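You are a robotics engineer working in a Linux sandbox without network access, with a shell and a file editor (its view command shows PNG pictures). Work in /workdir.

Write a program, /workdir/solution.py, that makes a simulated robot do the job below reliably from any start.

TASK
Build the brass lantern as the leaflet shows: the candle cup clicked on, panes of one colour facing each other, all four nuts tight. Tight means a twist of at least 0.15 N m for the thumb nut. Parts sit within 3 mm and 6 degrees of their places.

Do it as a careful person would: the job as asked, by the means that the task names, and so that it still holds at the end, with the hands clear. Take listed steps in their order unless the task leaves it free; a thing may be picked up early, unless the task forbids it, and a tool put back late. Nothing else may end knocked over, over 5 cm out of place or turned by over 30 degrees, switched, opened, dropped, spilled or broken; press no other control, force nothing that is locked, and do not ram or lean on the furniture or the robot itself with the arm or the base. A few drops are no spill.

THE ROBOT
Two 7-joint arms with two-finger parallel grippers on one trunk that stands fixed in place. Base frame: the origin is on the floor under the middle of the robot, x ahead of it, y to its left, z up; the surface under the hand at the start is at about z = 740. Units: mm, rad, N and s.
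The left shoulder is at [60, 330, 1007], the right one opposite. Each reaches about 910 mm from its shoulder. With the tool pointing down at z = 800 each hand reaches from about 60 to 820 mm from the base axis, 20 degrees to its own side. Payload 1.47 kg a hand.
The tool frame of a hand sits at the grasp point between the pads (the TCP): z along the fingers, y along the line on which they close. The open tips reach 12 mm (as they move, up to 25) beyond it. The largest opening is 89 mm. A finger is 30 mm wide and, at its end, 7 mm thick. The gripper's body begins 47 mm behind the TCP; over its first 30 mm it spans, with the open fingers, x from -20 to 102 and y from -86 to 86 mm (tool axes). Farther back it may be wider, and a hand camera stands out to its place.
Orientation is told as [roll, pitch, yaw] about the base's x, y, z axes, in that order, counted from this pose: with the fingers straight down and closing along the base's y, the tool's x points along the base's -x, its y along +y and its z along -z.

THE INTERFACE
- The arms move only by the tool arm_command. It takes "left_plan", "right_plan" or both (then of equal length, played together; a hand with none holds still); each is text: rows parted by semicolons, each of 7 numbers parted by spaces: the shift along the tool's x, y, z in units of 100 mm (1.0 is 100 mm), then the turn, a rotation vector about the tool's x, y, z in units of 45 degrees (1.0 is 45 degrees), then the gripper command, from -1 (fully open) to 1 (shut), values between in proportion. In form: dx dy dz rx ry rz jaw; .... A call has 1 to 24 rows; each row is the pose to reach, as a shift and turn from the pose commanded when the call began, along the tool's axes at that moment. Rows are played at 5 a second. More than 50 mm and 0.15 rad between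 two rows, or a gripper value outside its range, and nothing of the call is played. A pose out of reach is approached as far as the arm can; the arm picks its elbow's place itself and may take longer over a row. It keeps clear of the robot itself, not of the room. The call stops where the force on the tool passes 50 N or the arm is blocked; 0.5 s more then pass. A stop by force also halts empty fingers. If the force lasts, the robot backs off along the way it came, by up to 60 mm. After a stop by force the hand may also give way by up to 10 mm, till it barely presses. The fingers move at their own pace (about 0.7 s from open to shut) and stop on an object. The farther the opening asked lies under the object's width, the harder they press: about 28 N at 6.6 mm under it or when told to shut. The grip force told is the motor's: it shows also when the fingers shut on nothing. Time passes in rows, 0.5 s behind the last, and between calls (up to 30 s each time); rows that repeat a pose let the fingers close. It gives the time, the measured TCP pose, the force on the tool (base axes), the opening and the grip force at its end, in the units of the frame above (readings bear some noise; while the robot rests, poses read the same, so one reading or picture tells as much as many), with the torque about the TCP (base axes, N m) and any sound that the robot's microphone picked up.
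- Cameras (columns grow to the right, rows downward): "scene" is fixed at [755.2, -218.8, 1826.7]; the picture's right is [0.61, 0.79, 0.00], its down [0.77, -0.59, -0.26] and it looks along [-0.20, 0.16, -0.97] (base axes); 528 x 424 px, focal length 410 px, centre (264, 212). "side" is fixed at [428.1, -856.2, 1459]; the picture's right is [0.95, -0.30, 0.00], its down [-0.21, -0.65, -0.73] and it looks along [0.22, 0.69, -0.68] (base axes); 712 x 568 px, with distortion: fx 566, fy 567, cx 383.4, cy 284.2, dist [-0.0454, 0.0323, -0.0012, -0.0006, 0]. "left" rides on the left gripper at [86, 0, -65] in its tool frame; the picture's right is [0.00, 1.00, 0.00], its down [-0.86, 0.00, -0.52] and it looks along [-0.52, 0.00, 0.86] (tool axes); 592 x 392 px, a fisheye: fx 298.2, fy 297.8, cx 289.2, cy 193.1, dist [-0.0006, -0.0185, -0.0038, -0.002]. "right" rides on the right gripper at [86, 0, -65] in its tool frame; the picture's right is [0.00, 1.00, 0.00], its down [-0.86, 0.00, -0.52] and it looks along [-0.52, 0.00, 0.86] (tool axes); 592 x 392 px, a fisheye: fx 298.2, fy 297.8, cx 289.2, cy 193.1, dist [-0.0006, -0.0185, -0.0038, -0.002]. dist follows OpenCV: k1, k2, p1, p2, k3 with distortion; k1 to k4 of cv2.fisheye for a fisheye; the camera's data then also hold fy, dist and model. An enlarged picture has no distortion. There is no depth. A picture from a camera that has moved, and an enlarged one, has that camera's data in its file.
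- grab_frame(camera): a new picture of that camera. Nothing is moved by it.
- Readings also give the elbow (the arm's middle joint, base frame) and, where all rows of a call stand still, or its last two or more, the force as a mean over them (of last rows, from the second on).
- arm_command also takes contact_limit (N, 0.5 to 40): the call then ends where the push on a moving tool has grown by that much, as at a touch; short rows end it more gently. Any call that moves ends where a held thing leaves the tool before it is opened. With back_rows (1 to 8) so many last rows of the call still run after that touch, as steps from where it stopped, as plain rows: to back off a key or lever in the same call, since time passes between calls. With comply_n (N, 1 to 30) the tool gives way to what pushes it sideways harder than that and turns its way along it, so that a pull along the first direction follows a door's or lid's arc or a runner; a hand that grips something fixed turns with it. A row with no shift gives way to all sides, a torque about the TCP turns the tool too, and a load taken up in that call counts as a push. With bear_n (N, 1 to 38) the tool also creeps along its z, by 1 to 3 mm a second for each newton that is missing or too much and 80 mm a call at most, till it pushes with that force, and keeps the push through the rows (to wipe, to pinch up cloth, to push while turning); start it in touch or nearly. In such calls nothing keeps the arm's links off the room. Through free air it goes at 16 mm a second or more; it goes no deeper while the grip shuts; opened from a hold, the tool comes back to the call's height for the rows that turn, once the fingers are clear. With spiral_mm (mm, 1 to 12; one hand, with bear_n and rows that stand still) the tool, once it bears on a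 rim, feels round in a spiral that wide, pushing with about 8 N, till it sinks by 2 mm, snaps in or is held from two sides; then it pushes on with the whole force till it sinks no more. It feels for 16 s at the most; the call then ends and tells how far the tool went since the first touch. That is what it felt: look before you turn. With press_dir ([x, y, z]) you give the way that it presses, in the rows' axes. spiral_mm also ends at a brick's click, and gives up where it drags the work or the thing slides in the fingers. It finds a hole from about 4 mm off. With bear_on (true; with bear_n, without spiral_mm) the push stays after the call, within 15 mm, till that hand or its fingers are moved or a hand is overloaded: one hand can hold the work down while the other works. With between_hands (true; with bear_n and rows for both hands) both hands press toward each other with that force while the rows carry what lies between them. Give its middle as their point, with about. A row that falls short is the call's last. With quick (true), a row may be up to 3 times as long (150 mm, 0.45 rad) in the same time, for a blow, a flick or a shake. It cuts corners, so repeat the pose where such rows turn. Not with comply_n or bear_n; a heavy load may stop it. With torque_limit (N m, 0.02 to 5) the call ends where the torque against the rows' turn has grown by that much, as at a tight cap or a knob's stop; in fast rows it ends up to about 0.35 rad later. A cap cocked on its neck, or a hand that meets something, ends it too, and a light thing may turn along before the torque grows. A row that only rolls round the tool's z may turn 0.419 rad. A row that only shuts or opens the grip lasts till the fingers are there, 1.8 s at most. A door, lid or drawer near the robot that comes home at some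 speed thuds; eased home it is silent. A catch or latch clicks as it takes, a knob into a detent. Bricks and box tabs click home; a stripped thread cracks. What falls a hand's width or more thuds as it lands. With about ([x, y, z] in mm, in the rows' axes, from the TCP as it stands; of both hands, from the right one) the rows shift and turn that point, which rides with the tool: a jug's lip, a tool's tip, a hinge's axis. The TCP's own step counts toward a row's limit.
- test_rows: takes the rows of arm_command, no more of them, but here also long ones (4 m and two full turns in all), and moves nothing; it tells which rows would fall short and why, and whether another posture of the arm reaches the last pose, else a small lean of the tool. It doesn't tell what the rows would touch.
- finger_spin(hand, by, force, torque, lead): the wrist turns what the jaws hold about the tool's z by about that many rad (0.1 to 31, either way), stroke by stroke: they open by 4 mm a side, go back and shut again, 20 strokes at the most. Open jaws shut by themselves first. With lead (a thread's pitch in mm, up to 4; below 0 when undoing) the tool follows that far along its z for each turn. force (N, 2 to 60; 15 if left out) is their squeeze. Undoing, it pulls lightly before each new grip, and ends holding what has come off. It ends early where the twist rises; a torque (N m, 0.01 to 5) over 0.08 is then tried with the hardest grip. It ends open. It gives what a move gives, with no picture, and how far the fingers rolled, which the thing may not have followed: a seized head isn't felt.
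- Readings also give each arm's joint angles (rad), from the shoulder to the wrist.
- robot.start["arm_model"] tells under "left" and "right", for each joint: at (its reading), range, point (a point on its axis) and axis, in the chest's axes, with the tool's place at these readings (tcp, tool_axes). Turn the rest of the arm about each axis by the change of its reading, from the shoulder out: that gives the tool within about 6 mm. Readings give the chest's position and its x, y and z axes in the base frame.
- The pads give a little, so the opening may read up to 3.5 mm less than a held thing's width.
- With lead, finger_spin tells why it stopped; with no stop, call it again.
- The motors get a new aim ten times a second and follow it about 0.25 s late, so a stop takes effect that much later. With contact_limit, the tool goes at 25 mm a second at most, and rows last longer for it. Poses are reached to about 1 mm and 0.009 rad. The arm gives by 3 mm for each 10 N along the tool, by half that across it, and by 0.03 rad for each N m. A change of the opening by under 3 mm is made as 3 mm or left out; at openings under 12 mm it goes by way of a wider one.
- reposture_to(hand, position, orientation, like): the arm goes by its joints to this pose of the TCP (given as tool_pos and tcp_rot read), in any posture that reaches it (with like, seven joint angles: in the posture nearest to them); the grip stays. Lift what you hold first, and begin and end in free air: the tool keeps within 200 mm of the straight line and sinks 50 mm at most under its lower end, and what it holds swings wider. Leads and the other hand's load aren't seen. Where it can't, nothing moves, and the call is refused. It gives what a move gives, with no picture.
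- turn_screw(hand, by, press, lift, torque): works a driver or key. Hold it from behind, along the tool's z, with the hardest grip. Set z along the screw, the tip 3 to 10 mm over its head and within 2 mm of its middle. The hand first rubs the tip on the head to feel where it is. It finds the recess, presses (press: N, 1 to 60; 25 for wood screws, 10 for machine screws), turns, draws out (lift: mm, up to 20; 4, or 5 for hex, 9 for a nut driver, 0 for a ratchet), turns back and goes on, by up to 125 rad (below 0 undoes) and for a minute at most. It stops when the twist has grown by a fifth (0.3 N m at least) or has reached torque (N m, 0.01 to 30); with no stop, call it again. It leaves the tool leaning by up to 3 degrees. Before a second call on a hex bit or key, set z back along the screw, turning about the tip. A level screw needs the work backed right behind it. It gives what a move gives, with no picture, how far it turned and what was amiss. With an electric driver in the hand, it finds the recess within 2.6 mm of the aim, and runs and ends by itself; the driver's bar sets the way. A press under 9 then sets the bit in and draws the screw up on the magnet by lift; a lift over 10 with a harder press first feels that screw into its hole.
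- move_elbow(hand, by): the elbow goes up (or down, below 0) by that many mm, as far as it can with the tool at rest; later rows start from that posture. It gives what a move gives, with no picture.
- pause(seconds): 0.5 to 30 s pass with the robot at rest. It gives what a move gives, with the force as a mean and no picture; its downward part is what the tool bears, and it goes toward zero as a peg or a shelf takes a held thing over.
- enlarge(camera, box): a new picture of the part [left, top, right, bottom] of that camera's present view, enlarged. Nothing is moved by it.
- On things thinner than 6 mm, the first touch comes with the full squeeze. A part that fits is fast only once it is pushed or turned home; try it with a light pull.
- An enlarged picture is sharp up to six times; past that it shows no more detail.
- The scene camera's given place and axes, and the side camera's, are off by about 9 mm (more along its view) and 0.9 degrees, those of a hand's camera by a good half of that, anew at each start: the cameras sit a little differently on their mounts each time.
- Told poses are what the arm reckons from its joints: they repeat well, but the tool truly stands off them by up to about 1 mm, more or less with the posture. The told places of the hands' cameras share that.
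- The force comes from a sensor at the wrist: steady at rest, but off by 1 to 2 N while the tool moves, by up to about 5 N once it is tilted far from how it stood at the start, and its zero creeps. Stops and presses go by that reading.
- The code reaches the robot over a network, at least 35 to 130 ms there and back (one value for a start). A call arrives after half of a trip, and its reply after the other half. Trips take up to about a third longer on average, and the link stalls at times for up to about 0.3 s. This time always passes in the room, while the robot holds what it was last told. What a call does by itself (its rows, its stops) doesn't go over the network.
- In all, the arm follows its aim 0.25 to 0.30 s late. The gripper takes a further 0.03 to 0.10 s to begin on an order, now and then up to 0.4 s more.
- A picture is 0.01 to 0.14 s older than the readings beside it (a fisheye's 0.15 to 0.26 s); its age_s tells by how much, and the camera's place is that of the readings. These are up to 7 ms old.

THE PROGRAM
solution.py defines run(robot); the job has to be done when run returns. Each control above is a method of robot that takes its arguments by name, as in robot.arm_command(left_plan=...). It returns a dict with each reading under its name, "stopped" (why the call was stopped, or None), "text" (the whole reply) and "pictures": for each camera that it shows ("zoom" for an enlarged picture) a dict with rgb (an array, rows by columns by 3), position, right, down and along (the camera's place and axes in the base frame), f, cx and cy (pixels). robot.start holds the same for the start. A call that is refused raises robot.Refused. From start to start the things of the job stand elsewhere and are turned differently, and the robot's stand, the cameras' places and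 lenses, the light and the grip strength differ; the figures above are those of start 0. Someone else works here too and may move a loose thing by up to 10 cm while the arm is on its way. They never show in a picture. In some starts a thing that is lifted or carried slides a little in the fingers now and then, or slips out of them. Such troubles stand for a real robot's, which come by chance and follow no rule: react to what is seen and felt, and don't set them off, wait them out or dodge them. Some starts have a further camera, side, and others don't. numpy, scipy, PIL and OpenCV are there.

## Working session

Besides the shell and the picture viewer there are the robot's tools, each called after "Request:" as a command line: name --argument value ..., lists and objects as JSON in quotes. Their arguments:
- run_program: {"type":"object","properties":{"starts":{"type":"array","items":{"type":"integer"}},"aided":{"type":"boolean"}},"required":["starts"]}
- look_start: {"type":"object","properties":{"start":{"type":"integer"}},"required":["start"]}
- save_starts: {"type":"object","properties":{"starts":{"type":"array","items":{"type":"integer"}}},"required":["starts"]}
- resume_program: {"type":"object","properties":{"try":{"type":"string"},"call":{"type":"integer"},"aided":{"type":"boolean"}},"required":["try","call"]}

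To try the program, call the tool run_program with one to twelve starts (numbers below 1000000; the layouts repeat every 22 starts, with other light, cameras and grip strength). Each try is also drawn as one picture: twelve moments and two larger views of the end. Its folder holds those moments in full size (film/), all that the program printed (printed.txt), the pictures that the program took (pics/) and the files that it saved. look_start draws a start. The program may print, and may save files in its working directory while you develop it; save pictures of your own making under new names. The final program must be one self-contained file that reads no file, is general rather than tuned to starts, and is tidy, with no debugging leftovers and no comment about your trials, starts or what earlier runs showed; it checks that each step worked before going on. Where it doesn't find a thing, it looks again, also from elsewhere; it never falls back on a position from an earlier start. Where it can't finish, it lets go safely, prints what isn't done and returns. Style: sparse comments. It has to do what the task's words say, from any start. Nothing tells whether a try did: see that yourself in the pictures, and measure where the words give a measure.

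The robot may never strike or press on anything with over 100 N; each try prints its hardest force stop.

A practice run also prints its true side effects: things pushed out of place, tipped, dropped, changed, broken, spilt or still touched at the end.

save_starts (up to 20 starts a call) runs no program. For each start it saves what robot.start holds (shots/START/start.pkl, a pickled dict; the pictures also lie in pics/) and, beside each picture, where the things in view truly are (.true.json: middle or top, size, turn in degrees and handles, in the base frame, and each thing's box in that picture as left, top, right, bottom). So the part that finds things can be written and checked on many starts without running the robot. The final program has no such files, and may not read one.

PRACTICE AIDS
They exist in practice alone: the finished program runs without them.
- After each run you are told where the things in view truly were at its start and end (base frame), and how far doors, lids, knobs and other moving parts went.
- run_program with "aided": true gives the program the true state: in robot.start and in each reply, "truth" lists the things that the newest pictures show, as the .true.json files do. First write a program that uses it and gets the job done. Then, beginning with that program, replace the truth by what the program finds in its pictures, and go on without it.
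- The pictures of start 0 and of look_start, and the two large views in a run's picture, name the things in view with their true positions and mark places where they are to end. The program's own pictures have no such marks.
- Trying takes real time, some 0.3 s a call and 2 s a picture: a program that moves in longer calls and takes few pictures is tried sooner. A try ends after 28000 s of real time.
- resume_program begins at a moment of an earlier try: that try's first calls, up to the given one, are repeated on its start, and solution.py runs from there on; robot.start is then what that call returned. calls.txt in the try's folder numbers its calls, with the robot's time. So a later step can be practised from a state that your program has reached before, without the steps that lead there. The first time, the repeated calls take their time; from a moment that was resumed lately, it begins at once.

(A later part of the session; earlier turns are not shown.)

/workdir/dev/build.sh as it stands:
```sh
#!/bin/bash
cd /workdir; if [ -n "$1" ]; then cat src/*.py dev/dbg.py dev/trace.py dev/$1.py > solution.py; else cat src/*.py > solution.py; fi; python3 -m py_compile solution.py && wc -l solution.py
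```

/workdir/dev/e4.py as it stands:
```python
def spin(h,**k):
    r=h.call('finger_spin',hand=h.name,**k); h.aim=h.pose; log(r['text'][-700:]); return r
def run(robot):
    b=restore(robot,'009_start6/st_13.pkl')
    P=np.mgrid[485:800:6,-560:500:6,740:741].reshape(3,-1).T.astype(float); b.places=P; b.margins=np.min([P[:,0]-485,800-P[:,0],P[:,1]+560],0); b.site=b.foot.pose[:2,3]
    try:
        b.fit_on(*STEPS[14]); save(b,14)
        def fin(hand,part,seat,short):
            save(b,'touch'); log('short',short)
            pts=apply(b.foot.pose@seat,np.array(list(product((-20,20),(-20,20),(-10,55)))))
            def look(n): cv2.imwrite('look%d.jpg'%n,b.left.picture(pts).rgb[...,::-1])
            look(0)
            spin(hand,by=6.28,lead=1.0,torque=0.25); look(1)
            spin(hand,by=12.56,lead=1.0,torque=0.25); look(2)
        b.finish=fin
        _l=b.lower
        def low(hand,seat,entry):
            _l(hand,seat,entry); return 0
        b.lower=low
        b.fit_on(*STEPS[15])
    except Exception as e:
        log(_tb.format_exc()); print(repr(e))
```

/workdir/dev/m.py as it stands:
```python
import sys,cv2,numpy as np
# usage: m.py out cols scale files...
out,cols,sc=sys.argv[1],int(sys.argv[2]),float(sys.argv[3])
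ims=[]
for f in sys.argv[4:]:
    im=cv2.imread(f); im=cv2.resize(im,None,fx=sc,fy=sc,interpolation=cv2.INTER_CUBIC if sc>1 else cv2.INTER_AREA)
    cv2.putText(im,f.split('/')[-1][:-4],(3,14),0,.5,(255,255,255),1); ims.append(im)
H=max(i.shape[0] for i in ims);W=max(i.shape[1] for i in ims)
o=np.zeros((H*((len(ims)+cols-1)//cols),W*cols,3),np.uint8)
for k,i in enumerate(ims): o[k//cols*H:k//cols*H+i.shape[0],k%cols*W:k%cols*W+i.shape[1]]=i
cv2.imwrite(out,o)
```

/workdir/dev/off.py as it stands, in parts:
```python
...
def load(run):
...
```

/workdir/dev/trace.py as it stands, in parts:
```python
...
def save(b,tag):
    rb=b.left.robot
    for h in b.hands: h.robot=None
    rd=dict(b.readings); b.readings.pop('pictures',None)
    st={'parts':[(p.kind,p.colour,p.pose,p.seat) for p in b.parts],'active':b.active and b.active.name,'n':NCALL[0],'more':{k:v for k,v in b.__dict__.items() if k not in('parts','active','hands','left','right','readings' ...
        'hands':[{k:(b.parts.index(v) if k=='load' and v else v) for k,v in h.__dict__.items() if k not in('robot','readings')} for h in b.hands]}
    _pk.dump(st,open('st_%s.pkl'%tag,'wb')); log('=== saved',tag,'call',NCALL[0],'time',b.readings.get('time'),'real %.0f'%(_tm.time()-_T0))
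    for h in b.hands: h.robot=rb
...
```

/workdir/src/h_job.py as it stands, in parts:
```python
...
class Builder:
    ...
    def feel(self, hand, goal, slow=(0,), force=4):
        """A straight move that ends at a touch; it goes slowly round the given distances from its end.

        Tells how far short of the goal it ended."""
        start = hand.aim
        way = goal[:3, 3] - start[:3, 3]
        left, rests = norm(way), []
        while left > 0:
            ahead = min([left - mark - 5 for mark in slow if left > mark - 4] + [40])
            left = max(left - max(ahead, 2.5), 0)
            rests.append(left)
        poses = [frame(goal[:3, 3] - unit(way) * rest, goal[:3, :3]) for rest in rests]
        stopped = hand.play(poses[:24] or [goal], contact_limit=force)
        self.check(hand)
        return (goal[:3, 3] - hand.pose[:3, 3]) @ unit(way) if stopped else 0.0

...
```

```bash
cd /workdir; sed -i "s/if k not in('parts','active','hands','left','right','readings','robot')}/if k not in('parts','active','hands','left','right','readings','robot') and not callable(v)}/" dev/trace.py; sed -n '/saved 14/,/Traceback/p' runs/011_start6/log.txt | cut -c1-200 | sed 's/arm_c //; s/contact_limit/cl/' | tail -42; tail -3 runs/011_start6/calls.txt; ls runs/011_start6/*.jpg | tr '\n' ' '
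```

```text
  #269 546s/62 r n8 {'cl': 4} -> [538.3, -302.0, 776.7] F[0.7, -0.3, 1.0] T[-0.11, 0.16, 0.06] op40.0/0.0 q[0.5, -0.7, 1.5] 
  feel -> 0.0 2.5s
  #270 547s/64 r n1  -> [538.3, -302.0, 776.6] F[0.5, -0.1, 1.0] T[-0.12, 0.16, 0.05] op24.9/27.6 q[0.5, -0.7, 1.5] 
  #271 549s/65 r n3  -> [538.6, -301.9, 811.4] F[0.6, 0.0, 0.5] T[-0.13, 0.15, 0.02] op24.9/28.2 q[0.6, -0.6, 1.5] 
  pick -> ('right', '[-11.6, -0.0, 35.8] R[-104.1, 104.1, -37.9]') 16.5s
  #272 553s/72 r n16  -> [538.4, -177.0, 833.9] F[0.9, -0.2, 0.0] T[-0.07, 0.13, 0.04] op24.9/28.1 q[1.1, -0.7, 0.6] 
  #273 556s/77 r n15  -> [537.0, -83.0, 809.1] F[0.8, -0.3, -0.1] T[-0.02, 0.09, 0.05] op24.9/27.4 q[1.2, -1.5, -1.0] 
  load score 0.62 step [0.36, 0.1, -0.01] [-0.04, -0.93, 0.04] doubt [0.26, 0.05, 0.22] [0.29, 0.69, 0.39]
  #275 558s/81 r n2  -> [537.0, -82.4, 795.8] F[0.7, -0.2, -0.1] T[-0.04, 0.1, 0.04] op24.9/28.0 q[1.1, -1.6, -1.0] 
  #276 559s/83 r n5 {'cl': 3} -> [537.7, -82.7, 782.5] F[0.8, -0.5, 0.5] T[-0.02, 0.08, 0.06] op24.9/28.0 q[1.1, -1.6, -1.0] ['stopped in row 5']
  feel -> 3.0204875010208916 2.6s
  #277 560s/84 r n1  -> [537.7, -82.7, 782.5] F[0.8, -0.6, 0.4] T[0.0, 0.09, 0.07] op41.1/0.0 q[1.1, -1.6, -1.0] 
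  #278 562s/86 r n5  -> [537.1, -82.7, 848.4] F[0.3, -0.3, 0.4] T[-0.03, 0.04, 0.05] op41.1/0.0 q[1.3, -1.5, -1.0] 
  plan left nut [551.6, -86.5, 764.4] ('cost 0.09', '[0.0, 0.0, 37.0] R[90.0, -155.9, -0.0]', 40.8, 'pick', [78.9, 0.94, -0.08], [-0.01, -0.0, -1.0], 'place', [95.78, 1.13, 0.09], [-0.0, -0.0, -1.0]) 
  plan right nut [551.6, -86.5, 764.4] None 0.0s
  #279 566s/89 r n15  -> [347.8, -440.0, 1019.2] F[-0.1, 0.5, -0.1] T[-0.08, -0.03, -0.01] op41.1/0.0 q[2.4, -1.5, -2.1] 
  #280 572s/93 l n23  -> [550.7, -86.0, 839.9] F[0.0, 0.1, -0.2] T[-0.02, -0.02, 0.0] op40.7/0.0 q[0.6, 1.2, -0.4] 
  sight nut [553.0, -87.1, 749.8] R[-0.3, -0.2, 0.0] scores [0.58, 0.58, 0.35, 0.34] 
  plan left nut [552.9, -87.0, 766.3] ('cost 0.09', '[0.0, 0.0, 37.0] R[173.9, -46.6, 0.0]', 40.8, 'pick', [80.63, 0.93, 0.18], [0.0, -0.01, -1.0], 'place', [95.78, 1.13, 0.09], [-0.0, -0.0, -1.0]) 0.
  plan right nut [552.9, -87.0, 766.3] None 0.0s
  #282 574s/96 l n5  -> [550.8, -86.5, 842.0] F[-0.2, 0.4, -0.4] T[-0.07, -0.04, -0.01] op40.7/0.0 q[0.7, 1.2, -0.2] 
  sight nut [552.9, -86.8, 749.4] R[-0.2, -0.4, 0.0] scores [0.64, 0.64, 0.32, 0.24] 
  #284 576s/99 l n2  -> [550.7, -85.8, 826.5] F[-0.1, 0.2, -0.1] T[-0.04, -0.04, -0.01] op40.7/0.1 q[0.7, 1.1, -0.2] 
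  #285 579s/101 l n8 {'cl': 4} -> [551.2, -87.0, 786.9] F[-0.3, 0.0, -0.4] T[-0.01, -0.05, 0.0] op40.7/0.1 q[0.7, 1.1, -0.2] 
  feel -> 0.0 2.7s
  #286 580s/103 l n1  -> [551.4, -86.6, 787.1] F[0.0, 0.2, -0.1] T[-0.04, -0.04, -0.01] op24.4/28.2 q[0.7, 1.1, -0.2] 
  #287 581s/105 l n3  -> [550.6, -86.8, 822.1] F[-0.2, 0.6, -0.9] T[-0.1, -0.04, -0.01] op24.4/27.8 q[0.7, 1.1, -0.2] 
  pick -> ('left', '[0.0, -0.0, 37.0] R[173.9, -46.6, 0.0]') 19.6s
  #288 585s/112 l n15  -> [624.4, 108.0, 943.5] F[0.0, 0.4, -0.7] T[-0.07, -0.02, -0.01] op24.4/27.7 q[0.6, 1.3, -0.3] 
  #290 588s/118 r n10  -> [461.9, -222.2, 1038.5] F[0.1, 0.0, 1.1] T[-0.12, 0.07, -0.01] op41.1/0.0 q[2.4, -0.9, -2.0] 
  lantern [574.5, 59.0, 740.3] R[-0.1, 0.2, -1.5] score 0.52 step [1.0, -0.1, 0.1] [-0.07, 0.18, -0.2] truth d[-1.2, 0.2, 0.2] yaw 178.0 tilt 0 z[740.0, 892.0]
  lantern [573.3, 59.7, 740.8] R[0.1, 0.2, -1.7] score 0.55 step [-1.2, 0.6, 0.5] [0.06, 0.19, -0.2] truth d[-0.3, 0.1, 0.3] yaw 178.0 tilt 0 z[740.0, 892.0]
  load score 0.62 step [0.81, 0.05, 0.55] [0.11, -0.07, 0.0] doubt [0.19, 0.06, 0.19] [0.25, 0.32, 0.0]
     alone 0.64 bottom diff [0.07, -0.0, -0.1] ry -0.06
     alone 0.24 bottom diff [0.06, -0.0, 1.06] ry 0.28
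  #292 590s/122 l n2  -> [624.8, 108.3, 936.8] F[0.1, 0.3, -0.7] T[-0.06, 0.01, -0.01] op24.4/27.6 q[0.6, 1.3, -0.3] 
  #293 592s/126 l n6 {'cl': 12} -> [625.2, 108.1, 921.8] F[-5.5, 2.1, 5.4] T[-0.05, 0.11, 0.0] op24.4/27.6 q[0.6, 1.3, -0.3] 
  feel -> 0.0 4.6s
  #294 593s/130 l n4 {'cl': 5} -> [625.2, 108.1, 921.8] F[-2.7, 1.2, 0.8] T[-0.07, 0.05, -0.03] op24.4/27.8 q[0.6, 1.3, -0.3] ['stopped in row 3']
  feel -> 12.150137728754558 3.6s
  lower -> 7.150137728754558 10.3s
Traceback (most recent call last):
292 589.8 s arm_command
293 591.6 s arm_command
294 592.8 s arm_command
runs/011_start6/d251_roof.jpg runs/011_start6/d259_lantern0.jpg runs/011_start6/d259_lantern1.jpg runs/011_start6/d259_load0.jpg runs/011_start6/d267_nut.jpg runs/011_start6/d274_load0.jpg runs/011_start6/d281_nut.jpg runs/011_start6/d283_nut.jpg runs/011_start6/d291_lantern0.jpg runs/011_start6/d291_load0.jpg runs/011_start6/d291_load1.jpg 
```

```bash
cd /workdir; sed -i 's/b.left.picture(pts)/(b.left if hand is b.right else b.right).picture(pts)/; s/spin(hand,by=12.56,lead=1.0,torque=0.25); look(2)/spin(hand,by=12.56,lead=1.0,torque=0.25); look(2); spin(hand,by=31,lead=1.0,torque=0.25); look(3); spin(hand,by=31,lead=1.0,torque=0.25); look(4)/' dev/e4.py; dev/build.sh e4
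```

```text
1537 solution.py
```

Request:
resume_program --try "009_start6" --call 248 --aided true

```text
start 6: the program ran to its end; ended at 755 s after 53 calls; force stops 0; side effects: none; picture: runs/012_start6/film.png
truly, at the start (base frame, mm): lantern foot middle [666.0, 116.0, 816.0], turned -161.0 degrees; short candle middle [601.0, -139.0, 779.0], turned 112.0 degrees; corner post middle [712.0, -139.0, 804.0], turned -87.0 degrees; pierced panel middle [537.0, 301.0, 767.0], turned -93.0 degrees; orange pane middle [542.0, 421.0, 785.0], turned -93.0 degrees; corner post middle [708.0, -73.0, 804.0], turned -87.0 degrees; pierced panel middle [603.0, 298.0, 767.0], turned -93.0 degrees; blue pane middle [611.0, 418.0, 785.0], turned -93.0 degrees; corner post middle [638.0, -77.0, 804.0], turned -87.0 degrees; pierced panel middle [669.0, 295.0, 767.0], turned -93.0 degrees; orange pane middle [673.0, 414.0, 785.0], turned -93.0 degrees; corner post middle [642.0, -143.0, 804.0], turned -87.0 degrees; pierced panel middle [735.0, 291.0, 767.0], turned -93.0 degrees; blue pane middle [739.0, 411.0, 785.0], turned -93.0 degrees; domed roof middle [700.0, -350.0, 786.0], turned 170.0 degrees; candle cup middle [573.0, -67.0, 762.0], turned 157.0 degrees
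truly, at the end (base frame, mm): lantern foot middle [575.0, 59.0, 816.0], turned 179.0 degrees; short candle middle [575.0, 59.0, 806.0], turned 141.0 degrees; corner post middle [526.0, 111.0, 819.0], turned -90.0 degrees; pierced panel middle [577.0, 110.0, 782.0], turned -1.0 degrees; orange pane middle [525.0, 61.0, 836.0], turned 88.0 degrees; corner post middle [524.0, 11.0, 819.0], turned -93.0 degrees; pierced panel middle [526.0, 61.0, 782.0], turned 89.0 degrees; blue pane middle [576.0, 109.0, 836.0], turned 178.0 degrees; corner post middle [624.0, 8.0, 819.0], turned -92.0 degrees; pierced panel middle [574.0, 10.0, 782.0], turned -2.0 degrees; orange pane middle [625.0, 59.0, 836.0], turned 89.0 degrees; corner post middle [626.0, 108.0, 819.0], turned -93.0 degrees; pierced panel middle [625.0, 58.0, 782.0], turned -91.0 degrees; blue pane middle [574.0, 9.0, 836.0], turned 179.0 degrees; domed roof middle [576.0, 60.0, 911.0], turned 179.0 degrees; candle cup middle [575.0, 59.0, 778.0], turned 141.0 degrees
```

```bash
cd /workdir; sed -n '/saved touch/,$p' runs/012_start6/log.txt | cut -c1-700 | grep -v '^right_\|^chest\|^left_[je]'; python3 dev/m.py v/a.png 5 0.55 runs/012_start6/look?.jpg
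```

```text
=== saved touch call 292 time 590.0 real 127
short 0
  #294 618s/187 l finge n1 {'by': 6.28, 'lead': 1.0, 'torque': 0.25} -> [626.2, 108.1, 918.3] F[-0.3, 0.1, -0.4] T[-0.02, -0.05, -0.01] op37.6/0.0 q[0.2, 1.1, -0.1] ['fingers rolled: 6.283', 'strokes: 4']
 0.1, -0.4]
left_mean force: [-0.17, 0.22, -0.3]
left_torque: [-0.02, -0.05, -0.01]
left_opening: 37.6
left_gripper_force: 0.0
fingers rolled: 6.283
strokes: 4
  #296 669s/292 l finge n1 {'by': 12.56, 'lead': 1.0, 'torque': 0.25} -> [626.3, 108.5, 915.0] F[0.2, 0.2, 0.0] T[-0.04, 0.01, -0.01] op37.6/0.1 q[0.1, 1.1, 0.0] ['fingers rolled: 12.566', 'strokes: 6']
.2, 0.0]
left_mean force: [-0.06, 0.27, -0.22]
left_torque: [-0.04, 0.01, -0.01]
left_opening: 37.6
left_gripper_force: 0.1
fingers rolled: 12.566
strokes: 6
  #298 731s/439 l finge n1 {'by': 31, 'lead': 1.0, 'torque': 0.25} -> [627.2, 107.6, 911.0] F[-0.1, 0.2, -0.1] T[-0.03, -0.03, -0.01] op37.2/0.1 q[-0.3, 1.2, -2.7] ['fingers rolled: 18.675', 'strokes: 7']
2, -0.1]
left_mean force: [-0.41, 0.27, -0.06]
left_torque: [-0.03, -0.03, -0.01]
left_opening: 37.2
left_gripper_force: 0.1
fingers rolled: 18.675
strokes: 7
  #300 755s/481 l finge n1 {'by': 31, 'lead': 1.0, 'torque': 0.25} -> [627.5, 108.0, 910.8] F[0.0, 0.2, -0.1] T[-0.04, -0.01, -0.01] op37.6/0.0 q[-0.0, 1.1, 0.3] ['fingers rolled: 0.768', 'strokes: 2', 'stopped: the twist at the wrist rose to the torque asked for']
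rque: [-0.04, -0.01, -0.01]
left_opening: 37.6
left_gripper_force: 0.0
fingers rolled: 0.768
strokes: 2
stopped: the twist at the wrist rose to the torque asked for
```

View /workdir/v/a.png

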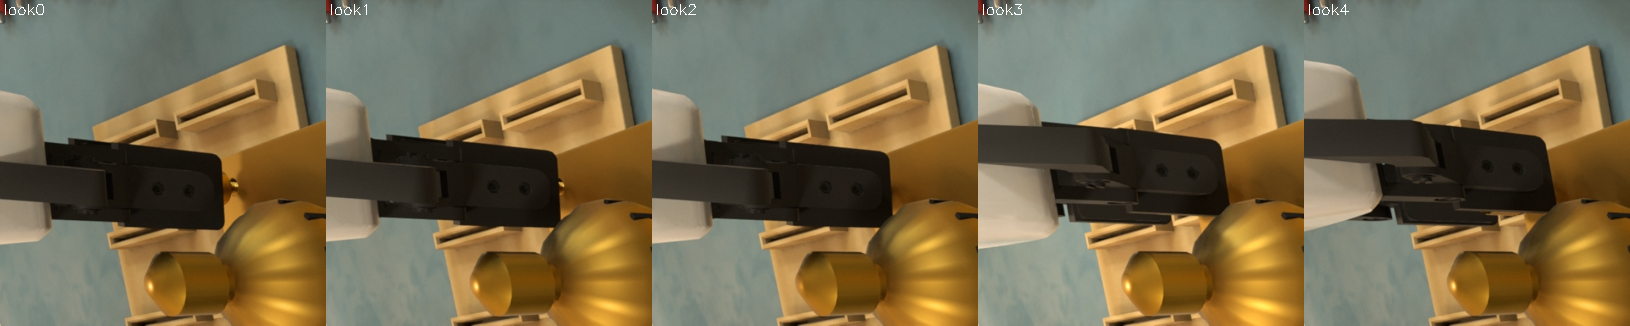

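```bash
cd /workdir; grep -n '#29[0-2]' runs/012_start6/log.txt | cut -c1-200; cat runs/012_start6/printed.txt | tail; ls runs/012_start6; python3 - <<'E'
import json,glob
f=sorted(glob.glob('/workdir/runs/012_start6/pics/*.json'))[-3:]
print(f)
E
```

```text
64:  #290 587s/118 l arm_c n2  -> [624.4, 107.7, 935.1] F[-0.2, 0.1, -0.7] T[-0.03, -0.05, 0.0] op24.9/28.4 q[0.6, 1.3, -0.3] 
65:  #291 589s/123 l arm_c n6 {'contact_limit': 12} -> [624.7, 108.2, 919.5] F[-2.8, 1.1, -0.3] T[-0.01, 0.03, -0.02] op24.9/27.4 q[0.6, 1.3, -0.3] ['stopped in row 6']
67:  #292 590s/127 l arm_c n5 {'contact_limit': 5} -> [624.6, 108.3, 919.5] F[-3.6, 1.3, 1.8] T[0.04, 0.09, -0.01] op24.9/28.1 q[0.6, 1.3, -0.3] ['stopped in row 3']
calls.txt
d251_roof.jpg
d259_lantern0.jpg
d259_lantern1.jpg
d259_load0.jpg
d267_nut.jpg
d274_load0.jpg
d281_nut.jpg
d289_lantern0.jpg
d289_load0.jpg
d289_load1.jpg
film
film.png
log.txt
look0.jpg
look1.jpg
look2.jpg
look3.jpg
look4.jpg
pics
printed.txt
solution.py
st_14.pkl
st_touch.pkl
['/workdir/runs/012_start6/pics/344_zoom.json', '/workdir/runs/012_start6/pics/347_zoom.json', '/workdir/runs/012_start6/pics/349_zoom.json']
```

```bash
cd /workdir; head -22 runs/009_start6/log.txt | cut -c1-150; grep -h -i 'heard' runs/009_start*/log.txt | cut -c1-250 | head; python3 - <<'E'
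import pickle
s=pickle.load(open('/workdir/shots/0/start.pkl','rb'))
print(s.keys()); print(s['arm_model']['right']['range'], s['arm_model']['right']['at']); print(s['arm_model']['left']['range'])
import numpy as np
for n in range(20):
    s=pickle.load(open(f'/workdir/shots/{n}/start.pkl','rb')); print(n,s['chest position'],s['left_joint angles'],s['right_joint angles'])
E
```

```text
  #1 4s/3 r arm_c n18  -> [390.6, -305.1, 1008.4] F[-0.3, 0.0, 0.0] T[0.0, -0.03, 0.0] op88.9/0.0 q[-0.1, 1.3, -0.9] 
  #2 8s/6 r arm_c n17  -> [349.8, -439.8, 1019.4] F[-0.2, -0.1, -0.4] T[0.02, -0.03, 0.0] op88.9/0.1 q[-0.1, 1.3, 0.3] 
  #3 14s/10 l arm_c n24  -> [547.9, 275.2, 993.3] F[-0.2, 0.1, 0.0] T[-0.02, -0.01, 0.01] op88.9/0.1 q[0.0, 1.2, -0.5] 
  #4 19s/15 l arm_c n24  -> [632.8, 321.6, 959.4] F[0.0, 0.1, -0.1] T[-0.01, -0.01, 0.0] op88.9/0.1 q[0.5, 1.3, 1.5] 
  #6 24s/21 l arm_c n20  -> [655.8, 378.9, 964.1] F[-0.1, 0.2, -0.1] T[-0.03, -0.02, -0.01] op88.9/0.0 q[0.3, 0.6, -0.1] 
  #8 26s/24 l arm_c n7  -> [609.4, 250.1, 948.3] F[0.1, 0.2, 0.1] T[-0.02, 0.02, -0.02] op88.9/0.1 q[-0.4, -0.0, 0.6] 
  #10 32s/30 l arm_c n23  -> [640.3, 237.7, 959.7] F[0.1, 0.0, 0.3] T[0.01, 0.01, -0.01] op88.9/0.1 q[0.4, 1.2, -1.7] 
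  #12 36s/35 l arm_c n16  -> [636.2, 74.2, 962.2] F[0.2, 0.0, 0.3] T[0.0, 0.04, -0.01] op88.9/0.1 q[0.5, 0.5, -0.5] 
  #14 41s/42 l arm_c n16  -> [349.8, 439.9, 1019.5] F[0.1, -0.1, 0.1] T[0.03, 0.01, 0.01] op88.9/0.1 q[-0.5, 1.4, 0.6] 
  #15 45s/45 r arm_c n15  -> [632.3, -341.0, 959.6] F[-0.2, 0.0, -0.4] T[0.0, -0.03, 0.01] op88.9/0.1 q[-0.2, 1.2, 1.9] 
  #17 49s/50 r arm_c n18  -> [656.3, -478.1, 964.1] F[0.2, -0.1, -0.1] T[-0.02, -0.01, 0.03] op88.9/0.0 q[-0.1, 0.6, 0.2] 
  #19 52s/55 r arm_c n9  -> [610.1, -329.5, 948.6] F[0.4, -0.3, 0.0] T[-0.04, 0.02, 0.06] op88.9/0.1 q[-0.0, -0.1, 0.0] 
  #21 57s/62 r arm_c n23  -> [640.2, -337.6, 960.1] F[0.1, 0.2, 0.1] T[-0.03, 0.02, -0.02] op88.9/0.0 q[0.1, 1.2, -1.6] 
  #23 61s/67 r arm_c n16  -> [636.5, -153.1, 962.7] F[0.2, 0.1, 0.4] T[-0.07, 0.04, 0.0] op88.9/0.0 q[0.1, 0.5, -0.4] 
  #25 66s/72 r arm_c n21  -> [661.6, -50.0, 962.7] F[0.0, 0.2, -0.2] T[-0.05, -0.02, 0.02] op88.9/0.1 q[-0.2, 1.4, 1.6] 
board wood [640.3, -209.0, 761.9] 0.87 tilt 0
rack wood [638.8, 356.5, 750.5] 0.62 tilt 0
foot brass [665.3, 116.2, 816.4] 0.76 tilt 0
roof brass [699.8, -348.8, 786.4] 0.87 tilt 0
post dark [641.9, -142.1, 804.5] 0.79 tilt 0
post dark [707.9, -72.2, 804.4] 0.76 tilt 0
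post dark [711.8, -138.1, 804.2] 0.76 tilt 0
  #52 122s/156 r arm_c n15 {'contact_limit': 30} -> [568.2, -38.6, 799.1] F[0.8, -0.1, 0.0] T[0.08, 0.09, 0.01] op26.8/28.1 q[0.5, 0.9, -0.4] ['heard: snap', 'stopped in row 1']
  #52 120s/146 r arm_c n15 {'contact_limit': 30} -> [570.8, -0.3, 799.3] F[2.1, -0.8, -0.3] T[-0.08, -0.14, 0.0] op26.9/28.0 q[-0.1, 0.9, 0.2] ['heard: snap', 'stopped in row 1']
  #52 121s/158 r arm_c n15 {'contact_limit': 30} -> [576.5, 60.1, 799.1] F[2.3, -0.1, -1.0] T[0.04, -0.04, 0.02] op26.8/27.6 q[-0.2, 1.0, 0.5] ['heard: snap', 'stopped in row 1']
dict_keys(['stopped', 'text', 'time', 'left_tool_pos', 'left_tcp_rot', 'left_force', 'left_torque', 'left_opening', 'left_gripper_force', 'left_joint angles', 'left_elbow', 'right_tool_pos', 'right_tcp_rot', 'right_force', 'right_torque', 'right_opening', 'right_gripper_force', 'right_joint angles', 'right_elbow', 'chest position', 'chest axes', 'pictures', 'arm_model'])
[[-3.05433, 3.05433], [-2.02458, 2.05949], [-3.05433, 3.05433], [-0.05236, 3.15905], [-3.05433, 3.05433], [-1.65806, 3.10669], [-3.05433, 3.05433]] [-1.47986, 0.5997, 1.8202, 1.89962, -0.58486, 1.43571, -2.66215]
[[-3.05433, 3.05433], [-2.02458, 2.05949], [-3.05433, 3.05433], [-0.05236, 3.15905], [-3.05433, 3.05433], [-1.65806, 3.10669], [-3.05433, 3.05433]]
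0 [0.0, 0.2, 1006.9] [0.356, -0.014, 0.119, 1.834, 0.002, 1.319, -2.667] [-1.48, 0.6, 1.82, 1.899, -0.585, 1.436, -2.662]
1 [-0.1, 0.1, 1007.0] [1.066, -0.45, -0.396, 2.096, -0.169, 1.461, -2.414] [1.415, -0.518, -0.801, 2.0, -0.363, 1.52, -2.442]
2 [0.1, 0.1, 1007.0] [1.442, -0.761, -0.799, 2.133, -0.518, 1.59, -2.353] [-0.442, 0.133, -0.26, 1.714, 0.035, 1.3, 2.433]
3 [-0.1, -0.0, 1006.9] [0.644, -0.19, -0.396, 2.142, -0.079, 1.176, -2.855] [0.527, -0.096, -0.005, 1.972, 0.0, 1.264, -2.62]
4 [-0.0, 0.1, 1007.0] [0.759, -0.29, -0.112, 2.044, -0.033, 1.384, -2.484] [1.569, -0.77, -0.939, 2.021, -0.599, 1.627, -2.388]
5 [-0.0, 0.0, 1007.0] [0.639, -0.428, -0.278, 2.159, -0.115, 1.398, -2.737] [1.412, -0.517, -0.855, 2.171, -0.391, 1.344, -2.424]
6 [-0.0, -0.0, 1007.1] [1.283, -0.401, -0.864, 2.098, -0.312, 1.325, -2.604] [0.92, -0.166, -0.422, 2.128, -0.073, 1.168, -2.611]
7 [0.1, 0.1, 1007.0] [2.087, -0.569, -1.688, 1.712, -0.576, 1.386, -2.648] [1.456, -0.305, -0.859, 1.955, -0.23, 1.395, -2.48]
8 [0.1, 0.1, 1007.1] [0.696, -0.176, -0.223, 2.133, -0.042, 1.182, -2.649] [-1.169, 0.508, 1.543, 1.841, -0.525, 1.321, -2.63]
9 [-0.1, 0.1, 1007.0] [1.052, -0.333, -0.361, 1.991, -0.115, 1.463, -2.419] [1.454, -0.342, -0.885, 2.086, -0.274, 1.286, -2.466]
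10 [0.0, 0.2, 1006.9] [1.211, -0.445, -0.81, 2.075, -0.323, 1.393, -2.63] [1.705, -0.777, -1.164, 2.138, -0.709, 1.421, -2.335]
11 [-0.1, -0.1, 1007.0] [1.792, -0.565, -1.286, 2.046, -0.562, 1.318, -2.429] [-0.911, -0.264, 0.145, 1.955, 0.038, 1.449, 2.367]
12 [-0.1, -0.1, 1006.9] [0.695, -0.237, -0.241, 2.093, -0.059, 1.281, -2.665] [1.038, -0.389, -0.363, 2.028, -0.136, 1.48, -2.429]
13 [0.1, -0.1, 1007.1] [0.681, -0.283, -0.257, 2.162, -0.075, 1.255, -2.684] [0.941, -0.166, -0.429, 2.065, -0.075, 1.229, -2.601]
14 [-0.1, -0.1, 1006.9] [0.653, -0.407, -0.286, 2.215, -0.115, 1.321, -2.724] [-0.913, -0.269, 0.145, 2.019, 0.038, 1.389, 2.361]
15 [0.1, 0.0, 1006.9] [1.529, -0.532, -1.11, 2.089, -0.485, 1.337, -2.538] [-0.675, 0.131, -0.059, 1.744, 0.009, 1.267, 2.407]
16 [0.1, 0.1, 1007.0] [0.67, -0.312, -0.248, 2.028, -0.079, 1.421, -2.698] [0.956, -0.182, -0.445, 2.026, -0.082, 1.279, -2.599]
17 [-0.1, 0.1, 1006.9] [0.667, -0.328, -0.253, 2.039, -0.082, 1.422, -2.704] [0.824, -0.15, -0.326, 2.11, -0.052, 1.175, -2.621]
18 [0.1, -0.0, 1007.0] [0.651, -0.389, -0.271, 2.128, -0.101, 1.391, -2.724] [1.492, -0.408, -0.887, 2.026, -0.319, 1.389, -2.435]
19 [0.1, 0.2, 1007.0] [0.688, -0.26, -0.25, 2.131, -0.066, 1.264, -2.674] [1.381, -0.618, -0.827, 2.203, -0.447, 1.401, -2.41]
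```

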